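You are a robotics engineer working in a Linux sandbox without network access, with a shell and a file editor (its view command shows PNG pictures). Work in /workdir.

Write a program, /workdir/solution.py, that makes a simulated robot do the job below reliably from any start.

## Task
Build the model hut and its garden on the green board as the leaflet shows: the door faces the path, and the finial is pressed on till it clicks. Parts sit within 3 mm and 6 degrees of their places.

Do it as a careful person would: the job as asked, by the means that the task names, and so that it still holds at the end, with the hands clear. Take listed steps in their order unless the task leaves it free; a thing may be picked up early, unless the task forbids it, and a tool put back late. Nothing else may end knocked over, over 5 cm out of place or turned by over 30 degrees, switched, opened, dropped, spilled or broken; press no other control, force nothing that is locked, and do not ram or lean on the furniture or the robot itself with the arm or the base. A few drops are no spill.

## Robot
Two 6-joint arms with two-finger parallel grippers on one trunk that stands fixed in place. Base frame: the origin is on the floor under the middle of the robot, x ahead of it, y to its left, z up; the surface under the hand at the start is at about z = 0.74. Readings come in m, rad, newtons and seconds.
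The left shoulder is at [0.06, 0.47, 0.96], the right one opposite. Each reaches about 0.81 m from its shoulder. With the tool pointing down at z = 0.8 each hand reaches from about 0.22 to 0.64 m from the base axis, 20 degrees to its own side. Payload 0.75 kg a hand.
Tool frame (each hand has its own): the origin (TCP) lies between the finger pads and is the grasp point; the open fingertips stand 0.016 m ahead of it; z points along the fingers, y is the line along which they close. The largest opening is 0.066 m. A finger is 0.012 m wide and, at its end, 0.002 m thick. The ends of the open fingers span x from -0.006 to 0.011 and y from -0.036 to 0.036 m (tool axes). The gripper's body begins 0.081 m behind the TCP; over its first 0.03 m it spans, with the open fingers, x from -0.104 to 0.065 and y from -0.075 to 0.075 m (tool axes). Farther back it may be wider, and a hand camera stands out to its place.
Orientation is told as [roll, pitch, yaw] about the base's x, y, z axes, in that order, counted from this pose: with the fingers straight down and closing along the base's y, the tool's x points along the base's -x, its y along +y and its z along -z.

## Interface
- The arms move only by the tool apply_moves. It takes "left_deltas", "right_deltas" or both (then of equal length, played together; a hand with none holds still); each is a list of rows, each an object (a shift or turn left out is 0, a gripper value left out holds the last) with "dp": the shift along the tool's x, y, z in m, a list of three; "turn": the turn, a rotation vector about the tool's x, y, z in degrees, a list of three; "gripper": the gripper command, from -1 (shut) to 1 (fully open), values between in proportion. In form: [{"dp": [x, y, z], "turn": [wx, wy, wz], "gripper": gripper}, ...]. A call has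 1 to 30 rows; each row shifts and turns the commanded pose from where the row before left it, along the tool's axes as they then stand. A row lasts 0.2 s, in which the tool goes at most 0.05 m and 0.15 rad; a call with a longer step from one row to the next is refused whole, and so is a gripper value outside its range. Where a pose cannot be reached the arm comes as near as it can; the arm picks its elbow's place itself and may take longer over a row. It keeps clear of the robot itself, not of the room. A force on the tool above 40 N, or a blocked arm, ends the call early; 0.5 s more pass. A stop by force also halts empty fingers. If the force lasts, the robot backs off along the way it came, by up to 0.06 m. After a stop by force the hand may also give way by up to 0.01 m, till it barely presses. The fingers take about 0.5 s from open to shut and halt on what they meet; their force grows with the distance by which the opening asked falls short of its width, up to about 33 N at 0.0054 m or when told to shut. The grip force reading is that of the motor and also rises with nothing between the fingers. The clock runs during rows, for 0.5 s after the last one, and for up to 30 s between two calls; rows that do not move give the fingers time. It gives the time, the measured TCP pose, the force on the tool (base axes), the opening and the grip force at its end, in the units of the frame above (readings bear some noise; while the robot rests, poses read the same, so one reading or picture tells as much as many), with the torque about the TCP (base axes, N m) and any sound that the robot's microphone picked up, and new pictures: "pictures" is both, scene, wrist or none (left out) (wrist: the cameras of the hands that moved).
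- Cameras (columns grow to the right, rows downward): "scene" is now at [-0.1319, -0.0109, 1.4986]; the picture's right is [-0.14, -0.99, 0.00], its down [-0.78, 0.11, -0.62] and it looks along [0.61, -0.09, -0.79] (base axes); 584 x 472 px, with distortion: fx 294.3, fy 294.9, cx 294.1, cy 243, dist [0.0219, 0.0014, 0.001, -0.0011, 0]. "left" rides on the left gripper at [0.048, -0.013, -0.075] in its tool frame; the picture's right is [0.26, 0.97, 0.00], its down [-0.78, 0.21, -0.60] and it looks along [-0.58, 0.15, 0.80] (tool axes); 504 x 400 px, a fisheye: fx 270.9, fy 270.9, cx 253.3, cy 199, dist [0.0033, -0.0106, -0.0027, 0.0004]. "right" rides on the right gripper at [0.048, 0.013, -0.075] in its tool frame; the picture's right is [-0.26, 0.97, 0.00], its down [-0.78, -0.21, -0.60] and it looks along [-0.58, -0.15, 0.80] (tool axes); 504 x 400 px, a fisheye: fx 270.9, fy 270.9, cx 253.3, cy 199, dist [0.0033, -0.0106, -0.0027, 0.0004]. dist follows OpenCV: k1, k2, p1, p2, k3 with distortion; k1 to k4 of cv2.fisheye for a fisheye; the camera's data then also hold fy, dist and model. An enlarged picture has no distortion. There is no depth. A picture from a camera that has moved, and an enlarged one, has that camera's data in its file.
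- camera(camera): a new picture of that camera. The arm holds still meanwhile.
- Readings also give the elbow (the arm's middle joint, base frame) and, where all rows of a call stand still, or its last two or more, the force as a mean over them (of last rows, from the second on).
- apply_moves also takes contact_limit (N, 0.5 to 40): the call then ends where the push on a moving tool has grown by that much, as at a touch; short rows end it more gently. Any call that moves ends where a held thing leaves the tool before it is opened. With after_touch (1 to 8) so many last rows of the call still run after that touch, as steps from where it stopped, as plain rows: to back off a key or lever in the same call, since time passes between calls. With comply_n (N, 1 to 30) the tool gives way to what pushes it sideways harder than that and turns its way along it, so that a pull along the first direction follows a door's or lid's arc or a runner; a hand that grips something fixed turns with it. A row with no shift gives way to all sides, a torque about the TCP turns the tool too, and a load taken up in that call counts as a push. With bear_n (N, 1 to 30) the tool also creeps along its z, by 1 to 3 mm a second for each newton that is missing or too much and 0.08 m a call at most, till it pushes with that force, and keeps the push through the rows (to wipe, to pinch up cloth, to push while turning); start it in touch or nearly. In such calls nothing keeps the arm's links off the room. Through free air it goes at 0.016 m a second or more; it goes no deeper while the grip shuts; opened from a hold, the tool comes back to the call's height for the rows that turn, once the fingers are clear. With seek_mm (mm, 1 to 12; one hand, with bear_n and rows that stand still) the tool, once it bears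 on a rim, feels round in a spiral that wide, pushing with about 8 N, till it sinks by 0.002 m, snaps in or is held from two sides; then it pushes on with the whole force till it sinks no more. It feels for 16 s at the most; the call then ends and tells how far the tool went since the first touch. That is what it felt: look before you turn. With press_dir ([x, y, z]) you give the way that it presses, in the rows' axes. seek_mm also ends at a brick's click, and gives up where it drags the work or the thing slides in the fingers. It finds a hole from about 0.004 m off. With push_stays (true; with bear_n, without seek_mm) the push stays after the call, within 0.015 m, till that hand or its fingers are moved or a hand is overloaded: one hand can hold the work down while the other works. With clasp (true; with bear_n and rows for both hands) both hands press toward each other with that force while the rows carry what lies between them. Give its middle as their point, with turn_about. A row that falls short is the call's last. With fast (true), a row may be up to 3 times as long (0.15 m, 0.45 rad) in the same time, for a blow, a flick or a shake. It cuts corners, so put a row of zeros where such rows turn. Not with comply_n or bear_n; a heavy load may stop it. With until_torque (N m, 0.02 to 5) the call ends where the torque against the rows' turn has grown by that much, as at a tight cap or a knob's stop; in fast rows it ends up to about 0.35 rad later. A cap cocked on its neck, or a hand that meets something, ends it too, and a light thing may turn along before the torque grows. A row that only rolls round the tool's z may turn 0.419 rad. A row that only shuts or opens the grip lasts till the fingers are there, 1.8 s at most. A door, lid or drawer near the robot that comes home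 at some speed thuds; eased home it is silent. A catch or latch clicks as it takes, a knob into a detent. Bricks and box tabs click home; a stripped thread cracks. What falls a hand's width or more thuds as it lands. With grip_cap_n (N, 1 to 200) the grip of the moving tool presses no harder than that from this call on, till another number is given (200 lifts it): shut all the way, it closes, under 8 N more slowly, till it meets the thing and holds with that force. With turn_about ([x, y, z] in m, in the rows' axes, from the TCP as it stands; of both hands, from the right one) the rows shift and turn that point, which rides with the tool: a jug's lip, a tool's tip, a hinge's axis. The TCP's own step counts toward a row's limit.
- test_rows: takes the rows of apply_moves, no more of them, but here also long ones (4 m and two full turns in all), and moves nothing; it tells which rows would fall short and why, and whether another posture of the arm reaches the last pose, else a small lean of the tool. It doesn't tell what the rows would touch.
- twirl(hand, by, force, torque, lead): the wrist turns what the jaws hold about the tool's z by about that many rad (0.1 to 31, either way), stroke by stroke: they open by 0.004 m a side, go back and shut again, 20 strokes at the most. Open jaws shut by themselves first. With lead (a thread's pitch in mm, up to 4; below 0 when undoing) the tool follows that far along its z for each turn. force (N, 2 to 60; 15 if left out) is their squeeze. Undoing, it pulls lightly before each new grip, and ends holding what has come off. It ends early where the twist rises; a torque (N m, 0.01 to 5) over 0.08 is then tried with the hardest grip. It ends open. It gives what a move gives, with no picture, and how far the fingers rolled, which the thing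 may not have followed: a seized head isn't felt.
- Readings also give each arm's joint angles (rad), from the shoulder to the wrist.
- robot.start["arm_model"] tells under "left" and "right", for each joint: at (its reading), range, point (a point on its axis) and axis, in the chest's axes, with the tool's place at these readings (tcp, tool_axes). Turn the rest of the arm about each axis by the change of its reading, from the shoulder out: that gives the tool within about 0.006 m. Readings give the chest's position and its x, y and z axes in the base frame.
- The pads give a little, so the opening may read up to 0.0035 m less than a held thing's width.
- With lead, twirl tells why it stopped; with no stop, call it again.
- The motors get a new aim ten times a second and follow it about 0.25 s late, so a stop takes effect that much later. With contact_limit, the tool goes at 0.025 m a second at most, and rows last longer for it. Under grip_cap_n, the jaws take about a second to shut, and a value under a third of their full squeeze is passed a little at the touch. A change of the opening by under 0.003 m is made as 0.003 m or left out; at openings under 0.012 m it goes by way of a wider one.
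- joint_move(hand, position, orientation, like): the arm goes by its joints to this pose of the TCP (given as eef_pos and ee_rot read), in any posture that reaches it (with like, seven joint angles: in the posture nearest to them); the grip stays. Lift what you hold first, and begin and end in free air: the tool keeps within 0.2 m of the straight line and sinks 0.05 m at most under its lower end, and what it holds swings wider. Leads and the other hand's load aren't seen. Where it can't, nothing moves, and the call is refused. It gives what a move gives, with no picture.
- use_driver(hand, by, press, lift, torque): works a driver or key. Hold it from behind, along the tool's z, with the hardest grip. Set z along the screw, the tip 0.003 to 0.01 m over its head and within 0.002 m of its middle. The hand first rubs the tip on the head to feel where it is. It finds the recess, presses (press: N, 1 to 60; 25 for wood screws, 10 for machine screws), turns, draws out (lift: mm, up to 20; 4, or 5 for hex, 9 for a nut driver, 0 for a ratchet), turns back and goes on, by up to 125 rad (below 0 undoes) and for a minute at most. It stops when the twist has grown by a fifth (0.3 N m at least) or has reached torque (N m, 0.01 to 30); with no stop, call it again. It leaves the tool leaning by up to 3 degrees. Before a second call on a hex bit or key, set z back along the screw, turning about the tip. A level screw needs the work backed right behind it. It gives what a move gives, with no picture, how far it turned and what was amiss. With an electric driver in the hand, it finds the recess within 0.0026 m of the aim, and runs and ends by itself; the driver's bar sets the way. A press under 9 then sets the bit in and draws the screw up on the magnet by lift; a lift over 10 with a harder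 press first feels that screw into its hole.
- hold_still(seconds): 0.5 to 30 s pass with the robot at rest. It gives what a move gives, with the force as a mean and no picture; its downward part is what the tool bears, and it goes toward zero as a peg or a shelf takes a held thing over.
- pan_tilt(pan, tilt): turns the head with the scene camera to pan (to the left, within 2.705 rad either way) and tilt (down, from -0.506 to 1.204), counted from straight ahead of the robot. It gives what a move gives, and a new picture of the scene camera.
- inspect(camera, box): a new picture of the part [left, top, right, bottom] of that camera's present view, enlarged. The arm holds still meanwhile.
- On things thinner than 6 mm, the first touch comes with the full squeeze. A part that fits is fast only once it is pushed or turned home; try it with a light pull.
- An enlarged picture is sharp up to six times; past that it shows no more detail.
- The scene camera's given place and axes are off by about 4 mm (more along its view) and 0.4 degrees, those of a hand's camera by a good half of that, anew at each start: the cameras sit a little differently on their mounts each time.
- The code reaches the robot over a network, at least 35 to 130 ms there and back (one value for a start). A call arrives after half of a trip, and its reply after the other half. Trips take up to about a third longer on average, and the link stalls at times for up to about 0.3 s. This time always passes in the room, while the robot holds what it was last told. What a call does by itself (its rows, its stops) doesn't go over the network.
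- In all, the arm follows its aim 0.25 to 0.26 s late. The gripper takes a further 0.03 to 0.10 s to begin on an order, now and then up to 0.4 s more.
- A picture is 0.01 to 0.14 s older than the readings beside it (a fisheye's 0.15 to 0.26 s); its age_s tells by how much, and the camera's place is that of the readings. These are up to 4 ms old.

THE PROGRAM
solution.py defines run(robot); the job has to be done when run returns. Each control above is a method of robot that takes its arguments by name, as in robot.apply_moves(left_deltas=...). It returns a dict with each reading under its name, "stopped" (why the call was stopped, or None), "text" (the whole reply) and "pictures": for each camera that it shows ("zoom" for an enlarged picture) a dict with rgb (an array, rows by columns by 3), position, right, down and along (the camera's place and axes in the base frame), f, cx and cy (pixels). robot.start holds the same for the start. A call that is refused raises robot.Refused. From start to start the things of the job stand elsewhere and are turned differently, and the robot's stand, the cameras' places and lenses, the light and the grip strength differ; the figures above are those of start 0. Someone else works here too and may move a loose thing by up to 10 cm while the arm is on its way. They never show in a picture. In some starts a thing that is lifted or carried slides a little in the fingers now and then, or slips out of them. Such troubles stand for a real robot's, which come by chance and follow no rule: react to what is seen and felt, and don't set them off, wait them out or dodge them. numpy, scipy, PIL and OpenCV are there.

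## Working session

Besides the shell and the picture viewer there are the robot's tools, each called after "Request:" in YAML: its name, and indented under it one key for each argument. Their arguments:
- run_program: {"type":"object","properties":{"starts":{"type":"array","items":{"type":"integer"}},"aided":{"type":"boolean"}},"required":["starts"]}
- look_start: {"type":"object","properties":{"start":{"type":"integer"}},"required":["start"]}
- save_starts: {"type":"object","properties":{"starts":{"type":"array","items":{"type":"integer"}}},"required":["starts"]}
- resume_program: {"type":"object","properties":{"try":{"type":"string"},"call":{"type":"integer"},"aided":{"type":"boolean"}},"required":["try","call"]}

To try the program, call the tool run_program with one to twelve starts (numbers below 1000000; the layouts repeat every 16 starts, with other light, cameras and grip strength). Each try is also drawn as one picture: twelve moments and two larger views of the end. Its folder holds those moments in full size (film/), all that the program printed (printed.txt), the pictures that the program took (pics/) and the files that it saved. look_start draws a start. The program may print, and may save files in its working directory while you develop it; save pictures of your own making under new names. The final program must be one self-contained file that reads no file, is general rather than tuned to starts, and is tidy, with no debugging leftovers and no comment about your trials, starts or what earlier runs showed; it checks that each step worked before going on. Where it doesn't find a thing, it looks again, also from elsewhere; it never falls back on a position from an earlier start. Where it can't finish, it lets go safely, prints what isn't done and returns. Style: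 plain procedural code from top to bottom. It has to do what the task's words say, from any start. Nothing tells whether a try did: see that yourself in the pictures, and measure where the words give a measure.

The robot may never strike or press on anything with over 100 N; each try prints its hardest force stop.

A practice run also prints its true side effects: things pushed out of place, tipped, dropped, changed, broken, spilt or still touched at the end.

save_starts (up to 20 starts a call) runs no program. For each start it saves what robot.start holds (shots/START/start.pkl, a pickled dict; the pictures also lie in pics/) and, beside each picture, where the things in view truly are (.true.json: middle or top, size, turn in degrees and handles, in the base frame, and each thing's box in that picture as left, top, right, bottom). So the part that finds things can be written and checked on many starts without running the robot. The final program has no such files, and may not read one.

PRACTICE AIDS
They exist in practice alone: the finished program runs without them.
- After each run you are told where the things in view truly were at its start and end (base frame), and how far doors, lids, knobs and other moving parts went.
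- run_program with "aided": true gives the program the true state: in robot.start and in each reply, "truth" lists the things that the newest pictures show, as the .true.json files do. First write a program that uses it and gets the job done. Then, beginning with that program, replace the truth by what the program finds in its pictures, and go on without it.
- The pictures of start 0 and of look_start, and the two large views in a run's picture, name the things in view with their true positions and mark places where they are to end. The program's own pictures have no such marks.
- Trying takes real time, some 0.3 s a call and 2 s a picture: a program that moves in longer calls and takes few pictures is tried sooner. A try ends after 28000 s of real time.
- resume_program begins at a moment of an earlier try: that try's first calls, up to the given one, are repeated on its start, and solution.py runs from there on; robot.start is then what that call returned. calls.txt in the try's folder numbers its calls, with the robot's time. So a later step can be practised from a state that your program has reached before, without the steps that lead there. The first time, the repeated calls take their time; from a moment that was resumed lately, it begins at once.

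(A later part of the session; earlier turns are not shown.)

```bash
cd /workdir && cat src/d_see.py src/e_find.py
```

```text
# ---------------------------------------------------------------- cameras

def given_pose(picture):
    axes = np.array([picture['right'], picture['down'], picture['along']], float).T
    u, _, v = np.linalg.svd(axes)
    return pose(picture['position'], u @ v)


def make_view(picture, camera):
    rgb = np.asarray(picture['rgb'], np.float32)
    return {'camera': camera, 'rgb': rgb, 'log': np.log(cv2.GaussianBlur(rgb, (0, 0), 0.7) + 10),
            'focal': np.array([picture['f'], picture.get('fy', picture['f'])]),
            'centre': np.array([picture['cx'], picture['cy']]), 'lens': picture.get('model'),
            'dist': picture.get('dist'), 'size': np.array(rgb.shape[1::-1]), 'hidden': np.zeros(rgb.shape[:2], np.uint8),
            'blurred': {}}


def bend(view, x, y, z):
    """Camera coordinates to the picture plane, with the lens's distortion."""
    k = view['dist']
    if view['lens'] == 'fisheye':
        r = np.hypot(x, y) + 1e-12
        a = np.arctan2(r, z)
        b = np.minimum(a, 1.3) ** 2
        scale = a * (1 + b * (k[0] + b * (k[1] + b * (k[2] + b * k[3])))) / r
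        return np.stack([x * scale, y * scale], -1)
    z = np.maximum(z, 1e-3)
    x, y = x / z, y / z
    if view['lens'] == 'radial':
        b = x * x + y * y
        scale = 1 + b * (k[0] + b * (k[1] + b * k[4]))
        x, y = (x * scale + 2 * k[2] * x * y + k[3] * (b + 2 * x * x),
                y * scale + k[2] * (b + 2 * y * y) + 2 * k[3] * x * y)
    return np.stack([x, y], -1)


def pixels(view, points):
    local = carry(inverse(placed(view['camera'])), points)
    return bend(view, local[..., 0], local[..., 1], local[..., 2]) * view['focal'] + view['centre']


def rays(view, spots):
    want = (np.asarray(spots, float) - view['centre']) / view['focal']
    flat = want.copy()
    for _ in range(1 if view['lens'] is None else 5):
        if view['lens'] == 'fisheye':
            a = length(flat)[..., None] + 1e-12
            local = np.concatenate([flat * np.sin(a) / a, np.cos(a)], -1)
        else:
            local = np.concatenate([flat, np.ones_like(flat[..., :1])], -1)
        flat = flat + want - bend(view, local[..., 0], local[..., 1], local[..., 2])
    return unit(local) @ placed(view['camera'])[:3, :3].T


def on_level(view, spots, z):
    eye, way = placed(view['camera'])[:3, 3], rays(view, spots)
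    return eye + way * ((z - eye[2]) / way[..., 2])[..., None]


def sample(image, spots):
    spots = np.asarray(spots, np.float32)
    if spots.size == 0:
        return np.zeros(spots.shape[:-1] + image.shape[2:])
    grid = spots.reshape(len(spots), -1, 2)
    found = [cv2.remap(image, grid[k:k + 30000], None, cv2.INTER_LINEAR, borderMode=cv2.BORDER_REPLICATE)
             for k in range(0, len(grid), 30000)]
    return np.concatenate(found).reshape(spots.shape[:-1] + image.shape[2:])


def in_sight(view, spots, margin=3):
    inside = np.all((spots > margin) & (spots < view['size'] - 1 - margin), -1)
    return inside & (sample(view['hidden'], spots) == 0)


def hide(view, points, grow):
    """Masks the outline of these points, grown by so many pixels."""
    local = carry(inverse(placed(view['camera'])), points)
    points = points[local[:, 2] > 0.3 * length(local)]
    if len(points) > 2:
        outline = cv2.convexHull(np.clip(pixels(view, points), -4000, 4000).astype(np.int32))
        cv2.fillConvexPoly(view['hidden'], outline, 1)
        cv2.polylines(view['hidden'], [outline], True, 1, int(np.clip(2 * grow, 1, 200)))


def hide_arms(world, view):
    eye = placed(view['camera'])[:3, 3]
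    along = np.linspace(0, 1, 8)[:, None, None]
    for arm in world['arms']:
        own = rides_on(view['camera'], arm)
        T = placed(arm['hand'])
        unsure = np.sqrt(world['cover'][arm['slot'], arm['slot']].trace()) * 0.1 + 1.5 * MM
        for piece, at in hand_pieces(arm, arm['opening']):
            for solid in piece['solids'][:1 if own and piece is arm['palm'] else None]:
                ends = solid['edges'][:, :2]
                points = carry(T @ at, (ends[:, 0] * along + ends[:, 1] * (1 - along)).reshape(-1, 3))
                near = max(length(points - eye).mean(), 0.06)
                hide(view, points, 2 + view['focal'][0] * (0.8 * MM if own else unsure) / near)
        if not own:
            _, joints, _ = chain(arm, arm['q'] + arm['offsets'])
            for a, b in ((joints[1], joints[2]), (joints[2], joints[3]), (joints[3], joints[3] + 0.03 * T[:3, 2])):
                points = np.linspace(a, b, 8)
                hide(view, points, view['focal'][0] * 0.055 / length(points - eye).min())
    if view['lens'] == 'fisheye':
        view['hidden'] |= cv2.dilate((view['rgb'].max(2) < 4).astype(np.uint8), np.ones((9, 9)))


def take(world, camera, point=None, radius=None):
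    """A new picture of a camera; with a point, an enlarged one of what lies within a radius of it."""
    if point is None:
        picture = world['robot'].camera(camera=camera['name'])['pictures'][camera['name']]
    else:
        whole = camera['whole']
        half = radius * whole['focal'][0] / length(point - placed(camera)[:3, 3])
        half = np.clip(half, whole['size'][0] / 13, whole['size'][1] / 2 - 2)
        spot = np.clip(pixels(whole, point), half, whole['size'] - 1 - half)
        frame = [int(round(edge)) for edge in (*(spot - half), *(spot + half))]
        picture = world['robot'].inspect(camera=camera['name'], box=frame)['pictures']['zoom']
    given = camera['given']
    if camera['parent'] is not None:
        arm = camera['parent']['parent']
        note(world, arm, shifted(arm['read'], picture['position'] - (arm['read'] @ given)[:3, 3]))
        given = arm['read'] @ given
    view = make_view(picture, body('lens', T=inverse(given) @ given_pose(picture), parent=camera))
    hide_arms(world, view)
    return view


# ---------------------------------------------------------------- what a camera should see

def cast(things, eye, ways):
    """For each ray: the distance to the first solid, its stuff and its normal there."""
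    far = np.full(len(ways), 9.0)
    stuff = np.zeros(len(ways), int)
    normal = np.tile(UP, (len(ways), 1))
    for thing in things:
        T = placed(thing)
        start, local = carry(inverse(T), eye), ways @ T[:3, :3]
        for solid in thing['solids']:
            to = solid['middle'] - start
            along = local @ to
            near = np.flatnonzero((to @ to - along ** 2 < solid['reach'] ** 2) & (along > -solid['reach']))
            if len(near) == 0:
                continue
            way = local[near] + 1e-12
            t, hit, face = cast_hull(solid, start, way) if 'planes' in solid else cast_cone(solid, start, way)
            hit &= (t > 0) & (t < far[near])
            far[near[hit]] = t[hit]
            stuff[near[hit]] = STUFFS.index(solid['stuff'])
            normal[near[hit]] = face[hit] @ T[:3, :3].T
    return far, stuff, normal


def cast_hull(solid, start, way):
    planes = solid['planes']
    rate = way @ planes[:, :3].T
    t = -(planes[:, :3] @ start + planes[:, 3]) / rate
    entering = np.where(rate < 0, t, -9.0)
    first = entering.max(1)
    return first, first < np.where(rate >= 0, t, 9.0).min(1), planes[entering.argmax(1), :3]


def cast_cone(solid, start, way):
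    x, y, r0, z0, r1, z1 = solid['cone']
    slope = (r1 - r0) / (z1 - z0)
    off, r = start[:2] - (x, y), r0 + slope * (start[2] - z0)
    ends = np.sort((np.array([z0, z1]) - start[2]) / way[:, 2:], 1)
    a = (way[:, :2] ** 2).sum(1) - (slope * way[:, 2]) ** 2
    b = way[:, :2] @ off - slope * way[:, 2] * r
    c = off @ off - r * r
    cap = a * ends[:, 0] ** 2 + 2 * b * ends[:, 0] + c <= 0
    root = b * b - a * c
    t = np.where(cap, ends[:, 0], (-b - np.sqrt(np.abs(root))) / a)
    side = unit(np.column_stack([unit(off + t[:, None] * way[:, :2]), np.full(len(t), -slope)]))
    return t, cap | ((root >= 0) & (t >= ends[:, 0]) & (t <= ends[:, 1])), np.where(cap[:, None], -np.sign(way[:, 2:]) * UP, side)


def edge_points(solid, eye, spacing):
    """Points on a solid's edges and outline: rows of (point, tangent, one normal, the other normal)."""
    rows = [np.zeros((0, 4, 3))]
    lines = list(solid.get('edges', []))
    if 'cone' in solid:
        x, y, r0, z0, r1, z1 = solid['cone']
        for r, z, one, other in solid['rings']:
            count = int(np.clip(2 * np.pi * r / spacing, 12, 120))
            a = (np.arange(count) + 0.5) * 2 * np.pi / count
            out = np.column_stack([np.cos(a), np.sin(a), 0 * a])
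            rows.append(np.stack([out * r + (x, y, z), np.cross(UP, out), out * one[0] + UP * one[1],
                                  out * other[0] + UP * other[1]], 1))
        off = eye[:2] - (x, y)
        graze = (r0 + (r1 - r0) / (z1 - z0) * (eye[2] - z0)) / (length(off) + 1e-9)
        if abs(graze) < 1 and not solid['flat']:
            for a in np.arctan2(off[1], off[0]) + np.arccos(graze) * np.array([-1, 1]):
                out = np.array([np.cos(a), np.sin(a), 0])
                lines.append([out * r0 + (x, y, z0), out * r1 + (x, y, z1), -out, out])
    for a, b, one, other in lines:
        count = int(np.clip(np.round(length(b - a) / spacing), 0, 40))
        part = np.empty((count, 4, 3))
        part[:, 0] = a + np.outer((np.arange(count) + 0.5) / max(count, 1), b - a)
        part[:, 1:] = unit(b - a), one, other
        rows.append(part)
    return np.concatenate(rows)


TONE = np.array([[0.577, 0.577, 0.577], [1.77, -1.77, 0.0], [1.02, 1.02, -2.04]])
TONES = np.log(np.array([COLOURS[name] for name in STUFFS]) + 10.0) @ TONE.T
SIDE_TONE = np.array([-0.8, 0.2, 0.35])


def in_frame(view, things):
    """The things that may show in a view."""
    ways = rays(view, view['size'] * np.array([(0.5, 0.5), (0, 0), (0, 1), (1, 0), (1, 1)]))
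    wide = np.arccos((ways[1:] @ ways[0]).min())
    middles = [middle_of(thing) - placed(view['camera'])[:3, 3] for thing in things]
    return [thing for thing, middle in zip(things, middles)
            if np.arccos(0.9999 * unit(middle) @ ways[0]) < wide + np.arcsin(min(1.0, thing['reach'] / length(middle))) + 0.03]


def expected_edges(view, things, others=(), spacing=7.0):
    """The edges of the things that this view should show, with the change of colour across each."""
    eye = placed(view['camera'])[:3, 3]
    local, owner, own, flat = [np.zeros((0, 4, 3))], [], [], []
    for index, thing in enumerate(things):
        from_eye = carry(inverse(placed(thing)), eye)
        for solid in thing['solids']:
            gap = spacing * max(length(solid['middle'] - from_eye), 0.05) / view['focal'][0]
            rows = edge_points(solid, from_eye, min(gap, 0.6 * solid['reach']))
            local.append(rows)
            owner += [index] * len(rows)
            own += [STUFFS.index(solid['stuff'])] * len(rows)
            flat += [solid['flat']] * len(rows)
    local, owner, own, flat = np.concatenate(local), np.array(owner, int), np.array(own, int), np.array(flat, bool)
    poses = np.array([placed(thing) for thing in things]).reshape(-1, 4, 4)[owner]
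    turned_rows = np.einsum('nij,nkj->nki', poses[:, :3, :3], local)
    points = turned_rows[:, 0] + poses[:, :3, 3]
    facing = np.einsum('nki,ni->nk', turned_rows[:, 2:], unit(eye - points))
    crease = (facing.min(1) > 0) & ~flat
    sharp = (turned_rows[:, 2] * turned_rows[:, 3]).sum(1) < 0.85
    spots = pixels(view, points)
    run = pixels(view, points + 1e-4 * turned_rows[:, 1]) - spots
    keep = (facing.max(1) > 0) & (sharp | ~crease) & in_sight(view, spots)
    shown = length(run) * length(points - eye) / (1e-4 * view['focal'][0])
    keep = np.flatnonzero(keep & (shown > 0.15) & (1.3 * shown > np.arange(len(run)) * 0.618 % 1))
    across = unit(run[keep])[:, ::-1] * (1, -1)
    probes = spots[keep, None] + across[:, None] * np.array([-2.6, -0.8, 0, 0.8, 2.6])[:, None]
    far, stuff, normal = cast(list(things) + list(others), eye, rays(view, probes).reshape(-1, 3))
    far, stuff, normal = far.reshape(-1, 5), stuff.reshape(-1, 5), normal.reshape(-1, 5, 3)
    good = (far[:, 2] > length(points[keep] - eye) - 0.7 * MM) & (stuff[:, 0] == stuff[:, 1]) & (stuff[:, 3] == stuff[:, 4])
    good &= (stuff[:, 1] == own[keep]) | (stuff[:, 3] == own[keep])
    coloured = stuff[:, 1] != stuff[:, 3]
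    plain = ((normal[:, 0] * normal[:, 1]).sum(1) > 0.9) & ((normal[:, 3] * normal[:, 4]).sum(1) > 0.9)
    good &= np.where(coloured, ~crease[keep], plain & ((normal[:, 1] * normal[:, 3]).sum(1) < 0.85))
    tones = TONES[stuff] + SIDE_TONE * (1 - np.maximum(normal[..., 2:], 0))
    change = tones[:, 4] - tones[:, 0]
    keep = keep[good]
    return {'view': view, 'things': list(things), 'owner': owner[keep], 'local': local[keep, 0], 'across': across[good],
            'change': change[good], 'coloured': coloured[good],
            'grain': np.hypot(1.0, 0.45 * MM * view['focal'][0] / length(points[keep] - eye))}


# ---------------------------------------------------------------- fitting the belief to the pictures

def edge_places(edges):
    poses = np.array([placed(thing) for thing in edges['things']]).reshape(-1, 4, 4)[edges['owner']]
    return np.einsum('nij,nj->ni', poses[:, :3, :3], edges['local']) + poses[:, :3, 3]


def edge_motion(world, edges, spread):
    """Where the edge points lie in the picture, and how each column of the spread moves them."""
    view, points = edges['view'], edge_places(edges)
    spots = pixels(view, points)
    slope = np.stack([pixels(view, points + 1e-5 * axis) - spots for axis in np.eye(3)], -1) / 1e-5
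    slope = np.concatenate([slope, np.cross(points[:, None], slope)], -1)
    motion = np.zeros((len(points), 2, spread.shape[1]))
    own = sway(world, view['camera'])
    for index, thing in enumerate(edges['things']):
        mine = edges['owner'] == index
        motion[mine] = slope[mine] @ ((sway(world, thing) - own) @ spread)
    return spots, motion


def likeness(found, change):
    """From 0 to 1: how well the change of colour found across an edge suits the one expected, shade allowed for."""
    change = change + np.clip(found - change, (-0.5, 0, 0), (0.5, 0, 0))
    strength = length(found) + 1e-6
    suit = np.maximum((found * unit(change)).sum(-1) / strength, 0)
    return suit ** 3 * (1 - np.exp(-(strength / (0.3 * length(change) + 0.07)) ** 2))


def match(edges, spots, reach, any_edge):
    """Seeks each edge across its expected place; gives the offsets in pixels and how sure each is.
    An edge that doesn't show the expected colours counts only with the weight any_edge."""
    view, across = edges['view'], edges['across']
    reach = np.ceil(reach * np.median(edges['grain']))
    steps = np.arange(-reach - 2, reach + 2.01, 0.5)
    line = spots[:, None] + across[:, None] * steps[:, None]
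    side = across[:, None, ::-1] * (1.5, -1.5)
    logs = (sample(view['log'], line - side) + sample(view['log'], line) + sample(view['log'], line + side)) / 3
    tones, bright = logs @ TONE.T, np.exp(logs)
    found = (tones[:, 6:] - tones[:, :-6])[:, 1:-1]
    like = np.maximum(likeness(found, edges['change'][:, None]) * edges['coloured'][:, None],
                      any_edge * (1 - np.exp(-(length(found) / 0.2) ** 2)))
    sharp = length(bright[:, 4:-2] - bright[:, 2:-4])
    peak = (sharp[:, 1:-1] >= sharp[:, :-2]) & (sharp[:, 1:-1] > sharp[:, 2:]) & in_sight(view, line[:, 4:-4])
    steep = np.sqrt(sharp[:, 1:-1] / (sharp[:, 1:-1].max(1, keepdims=True) + 1e-6))
    best = (like * peak * steep * np.exp(-0.7 * (steps[4:-4] / reach) ** 2)).argmax(1)
    n = np.arange(len(best))
    a, b, c = sharp[n, best], sharp[n, best + 1], sharp[n, best + 2]
    return steps[4:-4][best] + np.clip(0.25 * (a - c) / (a - 2 * b + c - 1e-9), -0.25, 0.25), (like * peak)[n, best]


def agreement(view, spots, across, change, width):
    """From 0 to 1 for each spot: how well a blurred picture shows the expected change of colour there."""
    width = round(width, 1)
    if width not in view['blurred']:
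        view['blurred'][width] = (cv2.GaussianBlur(view['log'], (0, 0), 0.5 * width) @ TONE.T).astype(np.float32)
    found = sample(view['blurred'][width], spots + across * width) - sample(view['blurred'][width], spots - across * width)
    suit = np.clip((found * change).sum(-1) / (0.8 * length(change) ** 2 + 0.05), 0, 1) * likeness(found, change)
    return np.where(in_sight(view, spots), suit, 0.15)


def search(world, groups, spread, tries=400):
    """Random search, coarse to fine, for the step that lays the colour edges best on the pictures."""
    random = np.random.default_rng(1)
    sets, rows = [], [np.zeros((0, spread.shape[1]))]
    for edges in groups:
        spots, motion = edge_motion(world, edges, spread)
        unsure = length(np.einsum('ni,nij->nj', edges['across'], motion)) > 1.2 * edges['grain']
        pick = random.permutation(np.flatnonzero(edges['coloured'] & unsure))[:200]
        if len(pick) > 5:
            sets.append((edges, pick, spots[pick], motion[pick]))
            rows.append(motion[pick].reshape(2 * len(pick), -1) / np.sqrt(len(pick)))
    _, sizes, ways = np.linalg.svd(np.concatenate(rows), full_matrices=False)
    ways = ways[sizes > 0.6][:9]
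    if len(ways) == 0:
        return np.zeros(spread.shape[1])
    middle, scatter = np.zeros(len(ways)), 1.2 * np.eye(len(ways))
    for level in range(6):
        noise = random.standard_normal((tries * (4 if level == 0 else 1), len(ways)))
        noise[0] = 0
        guesses = middle + noise @ scatter.T
        score = -0.2 * (guesses ** 2).sum(1)
        for edges, pick, spots, motion in sets:
            across, motion = edges['across'][pick], motion @ ways.T
            width = np.clip(0.4 * np.median(length(np.einsum('ni,nij->nj', across, motion @ scatter))), 1.5, 8.0)
            at = spots + (guesses @ motion.reshape(-1, len(ways)).T).reshape(len(guesses), -1, 2)
            score += agreement(edges['view'], at, across, edges['change'][pick], width).sum(1)
        best = guesses[np.argsort(-score)[:tries // 16]]
        middle = 0.5 * (best[0] + best.mean(0))
        scatter = np.linalg.cholesky(np.atleast_2d(np.cov(best.T)) + 0.08 * scatter @ scatter.T)
    return middle @ ways


def all_edges(world, views, things, spacing):
    groups = [expected_edges(view, in_frame(view, things), in_frame(view, without(known(world), *things)), spacing)
              for view in views]
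    return [edges for edges in groups if len(edges['owner'])]


def known(world):
    return [thing for thing in world['things'] if thing['found']]


def fit(world, views, things, needed=(), least=0.5):
    """Moves the estimates till the edges of the things lie on the pictures, and notes for each thing
    how many of its colour edges were in sight and what share was found. Keeps the result only if the needed show."""
    homes = snapshot(world)
    values, ways = np.linalg.eigh(world['cover'])
    spread = ways * np.sqrt(np.maximum(values, 0))
    guess = search(world, all_edges(world, views, things, 11.0), spread)
    for stage, reach in enumerate((4.0, 2.5, 1.7, 1.3)):
        nudge(world, homes, spread @ guess)
        if stage % 2 == 0:
            groups = all_edges(world, views, things, 7.0)
        rows, misses, trust = [np.zeros((0, len(spread)))], [np.zeros(0)], [np.zeros(0)]
        for edges in groups:
            spots, motion = edge_motion(world, edges, spread)
            edges['miss'], edges['like'] = match(edges, spots, reach, 0.3 * (stage > 1))
            rows.append(np.einsum('ni,nij->nj', edges['across'] / edges['grain'][:, None], motion))
            misses.append(edges['miss'] / edges['grain'])
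            trust.append(edges['like'])
        rows, misses, trust = np.concatenate(rows), np.concatenate(misses), np.concatenate(trust)
        step = np.zeros(len(spread))
        for scale in reach * np.array([0.7, 0.5, 0.35, 0.3]):
            weight = 0.6 * trust / (1 + ((misses - rows @ step) / scale) ** 2) ** 1.5
            normal = rows.T @ (rows * weight[:, None]) + np.eye(len(spread))
            step = np.linalg.solve(normal, rows.T @ (weight * misses) - guess)
        guess = guess + step
    for thing in world['things']:
        hits = [np.zeros(0)] + [(np.minimum(edges['like'] / 0.45, 1) * (np.abs(edges['miss']) < 0.9 * edges['grain']))[
            edges['coloured'] & (edges['owner'] == index)] for edges in groups
            for index, other in enumerate(edges['things']) if rides_on(other, thing)]
        hits = np.concatenate(hits)
        thing['count'], thing['share'] = len(hits), hits.sum() / max(len(hits), 1)
    good = all(thing['count'] >= 8 and thing['share'] >= least for thing in needed)
    nudge(world, homes, spread @ guess * good)
    if good:
        world['cover'] = spread @ np.linalg.solve(normal, spread.T)
    return good


# ---------------------------------------------------------------- finding things

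RESTING = doubt((0.2, 0.2, 0.1), (0.05, 0.05, 0.1))
WORK_MIDDLE = np.array([0.45, 0.0, TABLE_Z])
HEAD_TILT = 0.9


def add_thing(world, name, form, parent=None, T=None, spread=RESTING):
    thing = track(world, body(name, form, T, parent), spread)
    thing.update(found=False, share=0.0, count=0)
    world['things'].append(thing)
    return thing


def make_world(robot):
    world = {'robot': robot, 'cover': np.zeros((0, 0)), 'tracked': [], 'things': [], 'sounds': '', 'drawn': False}
    world['arms'] = [make_arm(world, side, robot.start) for side in SIDES]
    world['head'] = track(world, body('scene'), doubt((3, 3, 6), 0.4))
    world['board'] = add_thing(world, 'board', shape(board_solids(), block(260, 200, LAWN)))
    world['leaflet'] = add_thing(world, 'leaflet', shape(leaflet_solids()))
    world['trays'] = [add_thing(world, 'rack', tray_shape(rack_solids())), add_thing(world, 'tray', tray_shape(stand_solids()))]
    world['parts'] = [add_thing(world, name, SHAPES[name], tray, pose(np.array([x, y, TRAY_FLOOR]) * MM), doubt((0.6, 0.6, 0.1), 0.3))
                      for tray, packed in zip(world['trays'], (RACK, TRAY)) for name, x, y in packed]
    for part in world['parts']:
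        part['sunk'] = 0.0 if part['name'] in ROUND and part['name'] != 'trunk' else 0.013
        part['packed'] = make_step(part['name'], part['parent'], part['T'], part['sunk'])
    return world


def family(world, thing):
    return [other for other in world['things'] if rides_on(other, thing)]


def set_found(world, thing, found):
    for other in family(world, thing):
        other['found'] = found


def turns_of(thing):
    """The ways in which a thing may stand upright on the table."""
    period = SYMMETRY.get(thing['name'], 2 * np.pi)
    count = max(1, int(np.ceil(period * min(thing['reach'], 0.1) / 0.013)))
    return [pose((0, 0, TABLE_Z), rot_z(period * k / count)) for k in range(count)]


def floor_at(world, places):
    """How far above the table the surface lies at these places: a tray's floor or the lawn."""
    rise = np.zeros(len(places))
    for thing, height in zip(world['trays'] + [world['board']], (TRAY_FLOOR, TRAY_FLOOR, LAWN)):
        if thing['found']:
            rise[np.all(np.abs(carry(inverse(placed(thing)), places)[:, :2]) < thing['skin'][:, :2].max(0), -1)] = height * MM
    return rise


def scan(world, view, thing, stances, centre, radius):
    """Slides a thing over a disc of the table in each stance; gives its likeliest poses, the best first."""
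    pixel = length(centre - placed(view['camera'])[:3, 3]) / view['focal'][0]
    step = max(1.8 * pixel, min(thing['reach'], 0.15) / 14)
    grid = np.mgrid[-radius:radius:step, -radius:radius:step, 0:1].reshape(3, -1).T
    grid = grid[length(grid) < radius] + centre * (1, 1, 0)
    grid[:, 2] = floor_at(world, grid)
    grid = grid[np.all(np.abs(pixels(view, grid + TABLE_Z * UP) / view['size'] - 0.5) < 0.5, -1)]
    seen_at = on_level(view, view['centre'], TABLE_Z) * (1, 1, 0)
    clear = {**view, 'hidden': 0 * view['hidden']}
    guesses = []
    for stance in stances:
        thing['parent'], thing['T'] = None, shifted(stance, seen_at)
        edges = expected_edges(clear, family(world, thing), spacing=4.0)
        order = np.random.default_rng(1).permutation(np.flatnonzero(edges['coloured']))
        points, places = edge_places(edges) - seen_at, grid
        for count, finer in ((24, 3), (120, 1)):
            pick = order[:count]
            if len(pick) < 6 or len(places) == 0:
                break
            spots = pixels(view, places[:, None] + points[pick])
            width = max(1.5, step / pixel * finer / 3)
            score = agreement(view, spots, edges['across'][pick], edges['change'][pick], width).mean(1)
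            best = np.argsort(-score)[:40]
            if finer == 1:
                guesses += [(score[k], shifted(stance, places[k])) for k in best]
            places = (places[best, None] + np.mgrid[-1:2, -1:2, 0:1].reshape(3, -1).T * step / finer).reshape(-1, 3)
    poses, others = [], without(known(world), *family(world, thing))
    for _, T in sorted(guesses, key=lambda guess: -guess[0])[:400]:
        new = all(length((T - other)[:3, 3]) > 3 * step or length(vector_of(T[:3, :3].T @ other[:3, :3])) > 0.6 for other in poses)
        if new and len(poses) < 4 and all(gap_between(thing, other, inverse(placed(other)) @ T, 0) > -8 * MM for other in others):
            poses.append(T)
    return poses


def find(world, camera, thing, stances, centre, radius, least=0.55):
    """Seeks a thing around a spot with a camera. Each likely pose is checked in an enlarged picture; the best is kept."""
    set_found(world, thing, False)
    attach(world, thing, None)
    start = remember(world)
    best = least, start
    for T in scan(world, take(world, camera, centre, radius + min(thing['reach'], 0.05)), thing, stances, centre, radius):
        recall(world, start)
        put(world, thing, None, T, adjoint(pose(turn=T[:3, :3].T)) @ doubt((4, 4, 0.2), (0.05, 0.05, 3)))
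        view = take(world, camera, middle_of(thing), thing['reach'] + 0.02)
        if fit(world, [view], known(world) + family(world, thing), [thing], best[0]):
            best = thing['share'], remember(world)
            if best[0] > 0.8:
                break
    recall(world, best[1])
    set_found(world, thing, best[1] is not start)
    return thing['found']


def aim_head(world, pan, tilt):
    picture = world['robot'].pan_tilt(pan=pan, tilt=tilt)['pictures']['scene']
    head = world['head']
    put(world, head, None, given_pose(picture), doubt((3, 3, 6), 0.4))
    head.update(given=given_pose(picture), whole=make_view(picture, head))


def survey(world):
    """Finds the board, the trays with their parts and the leaflet; the head turns aside for what it doesn't see ahead."""
    needed = [world['board']] + world['trays']
    for pan in (0.0, 0.45, -0.45):
        missing = [thing for thing in needed if not thing['found']]
        if missing:
            aim_head(world, pan, HEAD_TILT)
        for thing in missing:
            find(world, world['head'], thing, turns_of(thing), WORK_MIDDLE + (0, 0.5 * pan, 0), 0.6 - 0.4 * abs(pan))
    aim_head(world, 0.0, HEAD_TILT)
    facing = [pose((0, 0, TABLE_Z), rot_z(a * DEG)) for a in range(-120, -59, 4)]
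    find(world, world['head'], world['leaflet'], facing, WORK_MIDDLE + (0.25, 0, 0), 0.35, 0.2)
    return all(thing['found'] for thing in needed)
```

```bash
cd /workdir && cat src/f_move.py src/g_plan.py
```

```text
# ---------------------------------------------------------------- moving an arm

def within_stretch(q):
    """Joint angles with the elbow no straighter than it goes. The wrist stays on its line from the shoulder."""
    return q + max(ELBOW_STRETCHED - q[2], 0.0) * np.array([0, -0.5, 1, 0, -0.5, 0])


def true_joints(arm, T):
    """The readings at which the hand will truly be at a pose."""
    return within_stretch(joints_for(arm, T @ inverse(arm['hand']['T'])) - arm['offsets'])


def hand_at(arm, q):
    return tool_at(arm, q + arm['offsets'])


def take_in(world, arm, reply):
    side = arm['name']
    note(world, arm, read_pose(reply, side))
    arm['opening'] = reply[side + '_gripper_width'] / MM
    arm['force'] = np.array(reply.get(side + '_mean force', reply[side + '_force']))
    arm['lead'] = lead_of(arm, arm['force'], reply[side + '_moment'])
    world['sounds'] += str(reply.get('heard') or '')


def play(world, arm, rows, **options):
    """Runs rows and lets the arm come to rest; tells whether the rows ran to their end."""
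    for first in range(0, len(rows), 26):
        rest = [{}] * (4 if first + 26 >= len(rows) else 0)
        reply = world['robot'].apply_moves(**{arm['name'] + '_deltas': rows[first:first + 26] + rest}, **options)
        take_in(world, arm, reply)
        if reply['stopped']:
            return False
    return True


def rows_through(arm, aims, pace):
    """Rows that take the aim through these joint angles, at most pace mm a row; None is a pause."""
    rows, q = [], arm['q'] + arm['lead']
    T = tool_at(arm, q)
    for aim in aims:
        if aim is None:
            rows.append({})
            continue
        aim = within_stretch(aim)
        way = [tool_at(arm, between) for between in np.linspace(q, aim, 7)]
        steps = np.array([step_of(inverse(a) @ b) for a, b in zip(way, way[1:])])
        count = int(np.ceil(6 * max(length(steps[:, :3]).max() / (pace * MM), length(steps[:, 3:]).max() / (0.0033 * pace), 1e-6)))
        for between in np.linspace(q, aim, count + 1)[1:]:
            following = tool_at(arm, between)
            step = step_of(inverse(T) @ following)
            rows.append({'dp': step[:3].tolist(), 'turn': np.degrees(step[3:]).tolist()})
            T = following
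        q = aim
    return rows


def follow(world, arm, path, pace=40.0):
    """Takes the joints through a path of readings, aiming ahead by what sag and friction hold back."""
    aims, q = [], arm['q']
    slack = arm['lead'] - friction_of(arm, q)[0]
    for goal in path:
        if goal is not None:
            sag, friction = friction_of(arm, goal)
            slack, q = np.clip(np.clip(slack, -friction, friction) + 2 * (goal - q), -friction, friction), goal
        aims.append(None if goal is None else goal + sag + slack)
    return play(world, arm, rows_through(arm, aims, pace))


def straight(arm, start, goal, step=0.008):
    """Readings along the straight way between two poses of the hand."""
    way = step_of(inverse(start) @ goal)
    count = 1 + int(max(length(way[:3]) / step, length(way[3:]) / 0.1))
    return [true_joints(arm, start @ step_pose(way * k / count)) for k in range(1, count + 1)]


def error_of(arm, goal, point):
    """The shift of a point of the hand and the turn that would bring the hand to the goal, in the room's axes."""
    T = placed(arm['hand'])
    return np.concatenate([carry(goal, point) - carry(T, point), vector_of(goal[:3, :3] @ T[:3, :3].T)])


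GRID = np.mgrid[-4:5, -4:5, -4:5].reshape(3, -1).T


def creep(world, arm, shift, point, push=0.0):
    """Shifts a point of the hand by a little. The step is the one that is likeliest to do it, given how far each joint
    is from overcoming its friction. A push that is pent up counts toward the shift, so repeated steps press no harder;
    push is the force with which the point is to bear on what is under it."""
    effect = jacobian(arm, arm['q'] + arm['offsets'], carry(placed(arm['hand']), point))
    rates = np.linalg.inv(effect)[:, :3]
    sag, friction = friction_of(arm, arm['q'])
    slack, best = arm['lead'] - sag + GIVE * effect[2] * push, shift - UP * push * 2 * MM
    edge = np.clip(slack, -friction, friction)
    slack = edge + np.sign(slack) * np.maximum(np.abs(slack) - 1.15 * friction - 0.0005, 0)
    for size in (12.0, 4.0, 1.3, 0.4, 0.12):
        steps = best + GRID * size * MM
        cost = 0.1 * (length(steps - shift) / (MM + 3 * MM * push)) ** 2
        for scale in (1.0,) if push else (0.8, 1.0, 1.2):
            pull = steps @ rates.T + slack + (scale - 1) * edge
            moved = (pull - np.clip(pull, -scale * friction, scale * friction)) @ effect[:3].T
            cost += (((moved - shift) / (np.array([0.2, 0.2, 0.7]) * MM)) ** 2).sum(1)
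        best = steps[cost.argmin()]
    count = 1 + int(length(best) / (10 * MM))
    return play(world, arm, [{'dp': (tool_at(arm, arm['q'] + arm['lead'])[:3, :3].T @ best / count).tolist()}] * count)


def set_grip(world, arm, opening, **options):
    return play(world, arm, [{'gripper': float(np.clip(opening / (FULL_OPENING / 2) - 1, -1, 1))}], **options)


# ---------------------------------------------------------------- free ways

def obstacles(world, arm, *left_out):
    """The shapes that the arm has to keep clear of, each with the inverse of its pose."""
    things = [thing for thing in without(known(world), *left_out) if not rides_on(thing, arm)]
    found = [(thing, inverse(placed(thing))) for thing in things]
    for other in without(world['arms'], arm):
        found += [(piece, inverse(placed(other['hand']) @ at)) for piece, at in hand_pieces(other, other['opening'])]
    return found


def clearance(pieces, poses, fixed, enough=0.03):
    """The least gap that pieces riding on a hand leave to the table, the robot and the obstacles, over poses of the hand."""
    middles = np.array([carry(inverse(back), form['middle']) for form, back in fixed]).reshape(-1, 3)
    reaches = np.array([form['reach'] for form, _ in fixed])
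    for T in poses:
        for piece, at in pieces:
            here = T @ at
            points = carry(here, piece['skin'])
            enough = min(enough, points[:, 2].min() - TABLE_Z, (points[:, ::2] - PLINTH).max(1).min())
            for k in np.flatnonzero(length(middles - carry(here, piece['middle'])) < reaches + piece['reach'] + enough):
                enough = gap_between(piece, fixed[k][0], fixed[k][1] @ here, enough)
            if enough < -0.002:
                return enough
    return enough


def carried(arm):
    return hand_pieces(arm, arm['opening']) + ([] if arm['holds'] is None else [(arm['holds'], arm['holds']['T'])])


def travel(world, arm, goal, pace=40.0):
    """Goes to a pose by the lowest way that keeps clear of all that is known."""
    start, end = arm['q'], true_joints(arm, goal)
    pieces, fixed = carried(arm), obstacles(world, arm)
    best = None
    for rise in (0.0, 0.02, 0.04, 0.07, 0.1, 0.14, 0.19, 0.25):
        path = [start, end]
        if rise > 0:
            top = max(hand_at(arm, q)[2, 3] for q in path) + rise - 0.02
            path = [start, raised(arm, start, top), raised(arm, end, top), end]
        way = np.concatenate([np.linspace(a, b, 2 + int(length((b - a) * (0.6, 0.6, 0.4, 0.2, 0.2, 0.1)) / 0.012))
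                              for a, b in zip(path, path[1:])])
        poses = [hand_at(arm, q) for q in way]
        gaps = np.array([clearance(pieces + [forearm_piece(arm, T)], [T], fixed) for T in poses])
        due = [gaps[k] - 0.002 + 0.3 * length(np.array(poses)[:, :3, 3] - poses[k][:3, 3]) for k in (0, -1)]
        spare = (gaps - np.minimum(np.min(due, 0), 0.018)).min()
        if best is None or spare > best[0]:
            best = spare, path
        if spare >= 0:
            break
    path = best[1]
    return follow(world, arm, path[1:] if len(path) == 2 else [path[1], None, path[2], None, path[3]], pace)


def raised(arm, q, height):
    """Readings with the hand straight above where it is at q, or swung up from the shoulder if that is out of reach."""
    T = hand_at(arm, q)
    rise = max(height - T[2, 3], 0.0)
    for share in (1.0, 0.75, 0.5, 0.25, 0.0):
        above = shifted(T, UP * rise * share)
        if leeway(arm, above) > -0.03:
            break
    return true_joints(arm, above) - (0, rise * (1 - share) / length(T[:2, 3] - arm['shoulder'][:2]), 0, 0, 0, 0)


def other_arm(world, arm):
    return without(world['arms'], arm)[0]


def park(world, arm):
    goal = pose((0.3, np.sign(arm['shoulder'][1]) * 0.55, 1.08), FINGERS_DOWN)
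    if length(error_of(arm, goal, np.zeros(3))[:3]) > 0.04:
        travel(world, arm, goal)


def pointing(heading_of_tilt, tilt, roll):
    """A hand's turn: fingers leaning by tilt towards a heading, rolled about their own axis."""
    return rot_z(heading_of_tilt) @ rot_y(-tilt) @ FINGERS_DOWN @ rot_z(roll)


def peer(world, arm, target, roll, swing, height):
    """Takes a hand to where its camera looks at a spot on the table; tells whether it found such a place."""
    park(world, other_arm(world, arm))
    away = np.arctan2(*(target - arm['shoulder'])[1::-1])
    for rise, back, tilt in product((height, height + 0.06, height + 0.13), (0, 0.04, 0.08, 0.12), (10, 20, 30, 40)):
        turn = pointing(away + swing * DEG, tilt * DEG, roll * DEG)
        aside = turn @ (0.55 * rise, 0, -0.8 * rise) - back * rot_z(away)[:, 0]
        goal = pose((target + aside) * (1, 1, 0) + UP * (TABLE_Z + rise), turn)
        if leeway(arm, goal) > 0.03 and clearance(carried(arm), [goal], obstacles(world, arm)) > 0.025:
            return travel(world, arm, goal)
    return False


# ---------------------------------------------------------------- choosing a grip

# For each kind of part: the heading of the line along which the fingers close, the width there,
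# the height at which the fingers cross the part's axis, and the lowest height that they reach.
GRIPS = {'post': [(90, 20, 66, 53)], 'plain wall': [(90, 6, 63, 55.5)],
         'door wall': [(90, 6, 63, 55.5), (270, 6, 63, 55.5)], 'window wall': [(90, 6, 63, 55.5), (270, 6, 63, 55.5)],
         'fence': [(90, 6, 31, 20), (0, 52, 31, 20)], 'barrel': [(0, 26, 32, 20)], 'finial': [(0, 24, 8.5, 3)],
         'large roof': [(0, 28, 36, 29.8)], 'medium roof': [(0, 28, 28, 22)], 'small roof': [(0, 14, 34, 28)],
         'trunk': [(0, 16, 45, 33)], 'wide crown': [(0, 56, 12, 4)], 'small crown': [(0, 40, 10, 3)]}
HOVER = 0.035
EASY, HARDEST = 2.5, 20.0  # costs of a plan


def grips_of(name):
    """The poses of a hand that holds such a part, in the part's frame, with the width held and a cost."""
    for across, width, cross, low in GRIPS[name]:
        for tilt in np.radians(np.arange(-60, 61, 6)):
            beyond = min((cross + 2 * abs(np.sin(tilt)) - low - 5 * abs(np.sin(tilt))) / np.cos(tilt), 16.0)
            turn = pointing((across - 90) * DEG, tilt, 0)
            middle = UP * (low + 5 * abs(np.sin(tilt)) + beyond * np.cos(tilt))
            yield pose((middle + turn[:, 2] * (beyond - FINGERTIP)) * MM, turn), width, ((tilt - 0.15) / 0.7) ** 2


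def alike(name, T):
    """All poses in which a part looks the same as at T."""
    period = SYMMETRY.get(name, 2 * np.pi) or np.pi / 12
    return [T @ pose(turn=rot_z(a)) for a in np.arange(0, 2 * np.pi - 0.01, period)]


def opening_for(width):
    return min(width + 16, FULL_OPENING)


def reach_cost(arm, T, rise):
    room = min(leeway(arm, T), leeway(arm, shifted(T, UP * rise)) + 0.02)
    return np.inf if room < -0.012 else (0.05 / max(room, 0.005)) ** 2 + 0.15 * joints_for(arm, T)[3] ** 2


def room_cost(world, arm, part, at, T, opening, fixed):
    """What it costs that the hand at T comes near other things, or hides the part at its pose from the scene camera."""
    palm, *fingers = hand_pieces(arm, opening)
    poses = [shifted(T, UP * rise) for rise in (0, 0.015, 0.035)]
    gap = min(0.35 * clearance([palm, forearm_piece(arm, T)], poses, fixed + [(part, inverse(at))], 0.035) - 0.0005,
              clearance(fingers, poses, fixed, 0.012))
    if gap < 0.0003:
        return np.inf
    eye = placed(world['head'])[:3, 3]
    points = carry(at, part['skin'][::1 + len(part['skin']) // 40])
    far = cast([body('piece', piece, T @ offset) for piece, offset in [palm] + fingers], eye, unit(points - eye))[0]
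    return (0.003 / gap) ** 2 + 0.8 * np.mean(far < length(points - eye))


def best_end(world, arm, part, options, grip, opening, fixed, bound=np.inf):
    """The cheapest of a part's poses [(cost of reach, pose), ...] for a hand that holds it so."""
    best = bound, None
    for cost, at in options:
        if cost < best[0]:
            cost += room_cost(world, arm, part, at, at @ grip, opening, fixed)
            best = (cost, at) if cost < best[0] else best
    return best if best[1] is not None else (np.inf, None)


def ranked(arm, name, T, grip, rise):
    return sorted([(reach_cost(arm, at @ grip, rise), at) for at in alike(name, T)], key=lambda option: option[0])


def plan(world, part, start, goal, depth, bound=HARDEST):
    """The best way to take a part from one pose to another: (cost, arm, the hand's pose in the part's frame, width)."""
    drafts = []
    fixed = [(thing, inverse(placed(thing))) for thing in without(known(world), part)]
    for arm in world['arms']:
        for grip, width, cost in grips_of(part['name']):
            goals = ranked(arm, part['name'], goal, grip, depth + 0.02)
            if goals[0][0] < np.inf:
                starts = ranked(arm, part['name'], start, grip, HOVER)
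                drafts.append((cost + starts[0][0] + goals[0][0], cost, arm, grip, width, starts, goals))
    best = bound, None, None, None
    for least, cost, arm, grip, width, starts, goals in sorted(drafts, key=lambda draft: draft[0]):
        if least < best[0]:
            cost += best_end(world, arm, part, goals, grip, opening_for(width), fixed, best[0] - cost - starts[0][0])[0]
            if cost < np.inf:
                first, at = best_end(world, arm, part, starts, grip, opening_for(width), fixed, best[0] - cost)
                best = best if at is None else (cost + first, arm, inverse(start) @ at @ grip, width)
    return best


def firm_lawn(board):
    """A map of the lawn, a pixel for each mm, that is set where there is no hole or edge nearby."""
    lawn = np.ones((201, 261), np.uint8)
    for hole in [solid for solid in board['solids'] if solid['stuff'] == 'hole']:
        cv2.fillConvexPoly(lawn, cv2.convexHull(np.int32(skin_of([hole])[:, :2] / MM + (130.5, 100.5))), 0)
    return cv2.erode(lawn, np.ones((11, 11)), borderValue=0)


def free_spots(world, part):
    """The poses in which a part can stand free, on the lawn or on the table between the trays.
    Those that both arms reach best come first."""
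    board, lawn = world['board'], firm_lawn(world['board'])
    foot = part['skin'][part['skin'][:, 2] < part['skin'][:, 2].min() + 0.5 * MM] * (1, 1, 0)
    spread = foot @ np.array([rot_z(a)[:, 0] for a in np.arange(12) * np.pi / 6]).T
    front = min(carry(placed(tray), tray['skin'])[:, 0].min() for tray in world['trays'])
    period = SYMMETRY.get(part['name'], 2 * np.pi)
    spots = []
    for x, y in np.mgrid[front:0.6:0.012, -0.15:0.15:0.012].reshape(2, -1).T:
        for turn in np.arange(0, period - 0.01, np.pi / 6) if period else [0.0]:
            T = pose((x, y, TABLE_Z), rot_z(turn))
            sole = carry(inverse(placed(board)) @ T, foot)[:, :2]
            firm = sample(lawn, sole / MM + (130, 100)) > 0
            if np.all(spread[firm].max(0, initial=0) > np.minimum(0.9 * spread.max(0), 0.013)):
                spots.append((board, shifted(T, UP * LAWN * MM)))
            elif x > front + part['reach'] and floor_at(world, T[None, :3, 3])[0] == 0:
                spots.append((None, T))
    for base, T in sorted(spots, key=lambda spot: max(length(spot[1][:3, 3] - arm['shoulder']) for arm in world['arms'])):
        others = [(thing, inverse(placed(thing))) for thing in without(known(world), part, base)]
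        if clearance([(part, np.eye(4))], [shifted(T, UP * 0.016)], others, 0.015) > 0.012:
            yield T


def plan_via(world, part, goal, depth, bound):
    """A spot where a part is left to be taken anew, by the other hand as a rule, and the plan to bring it there."""
    best, tried = (bound, None, None), []
    for T in free_spots(world, part):
        if all(length((T - other)[:2, 3]) > 0.035 or abs(wrapped(heading(T) - heading(other))) > 0.4 for other in tried):
            tried.append(T)
            second = plan(world, part, T, goal, depth, best[0] - 0.3)
            first = plan(world, part, placed(part), T, 0.0, best[0] - second[0]) if second[1] else second
            if first[1] is not None:
                best = first[0] + second[0], T, first
            if len(tried) >= (12 if best[1] is not None else 30):
                break
    return best[1:]


def make_step(name, base, T, depth):
    """A kind of part, what it is set on, its pose there and how deep it goes in.
    Its home is where it belongs on the board or tray, wherever the parts under it have got to."""
    return {'name': name, 'base': base, 'T': T, 'home': T, 'depth': depth, 'part': None, 'guides': [], 'failures': 0,
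            'view': max(0.75 * SHAPES[name]['reach'] + 0.015, 0.035)}


def stand_at(world, part, T):
    return make_step(part['name'], world['board'], inverse(placed(world['board'])) @ T, 0.0)


def make_steps(world):
    """The leaflet's steps in their order."""
    x, y = HUT
    steps = [('post', 'board', (a, b, 10), 0, 10) for a, b in POST_HOLES]
    steps += [('door wall', 'board', (x, y - 38, LAWN), 0, 70), ('window wall', 'board', (x + 38, y, LAWN), 90, 70),
              ('window wall', 'board', (x - 38, y, LAWN), -90, 70), ('plain wall', 'board', (x, y + 38, LAWN), 180, 70),
              ('large roof', 'board', (x, y, 82), 0, 8), ('medium roof', 'large roof', (0, 0, 28), 0, 14),
              ('small roof', 'medium roof', (0, 0, 20), 0, 14), ('finial', 'small roof', (0, 0, 24.3), 0, 13.5),
              ('trunk', 'board', (*TREE_HOLE, 10), 0, 10), ('wide crown', 'trunk', (0, 0, 55), 0, 40),
              ('small crown', 'trunk', (0, 0, 79), 0, 16)]
    steps += [('fence', 'board', (a, b, 10), 0, 10) for a, b in FENCE_SLOTS] + [('barrel', 'board', (*BARREL_HOLE, 10), 0, 10)]
    named = {thing['name']: thing for thing in world['things']}
    steps = [make_step(name, named[base], pose(np.array(place) * MM, rot_z(turn * DEG)), depth * MM)
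             for name, base, place, turn, depth in steps]
    for step in steps[4:9]:
        step['guides'] = [post for post in steps[:4] if length((post['T'] - step['T'])[:2, 3]) < 60 * MM]
    for step, below in product(steps, steps):
        if step['base']['name'] == below['name']:
            step['home'] = below['home'] @ step['T']
    return steps


def seat_of(step):
    return placed(step['base']) @ step['T']


def home_of(step):
    return placed(root_of(step['base'])) @ step['home']
```

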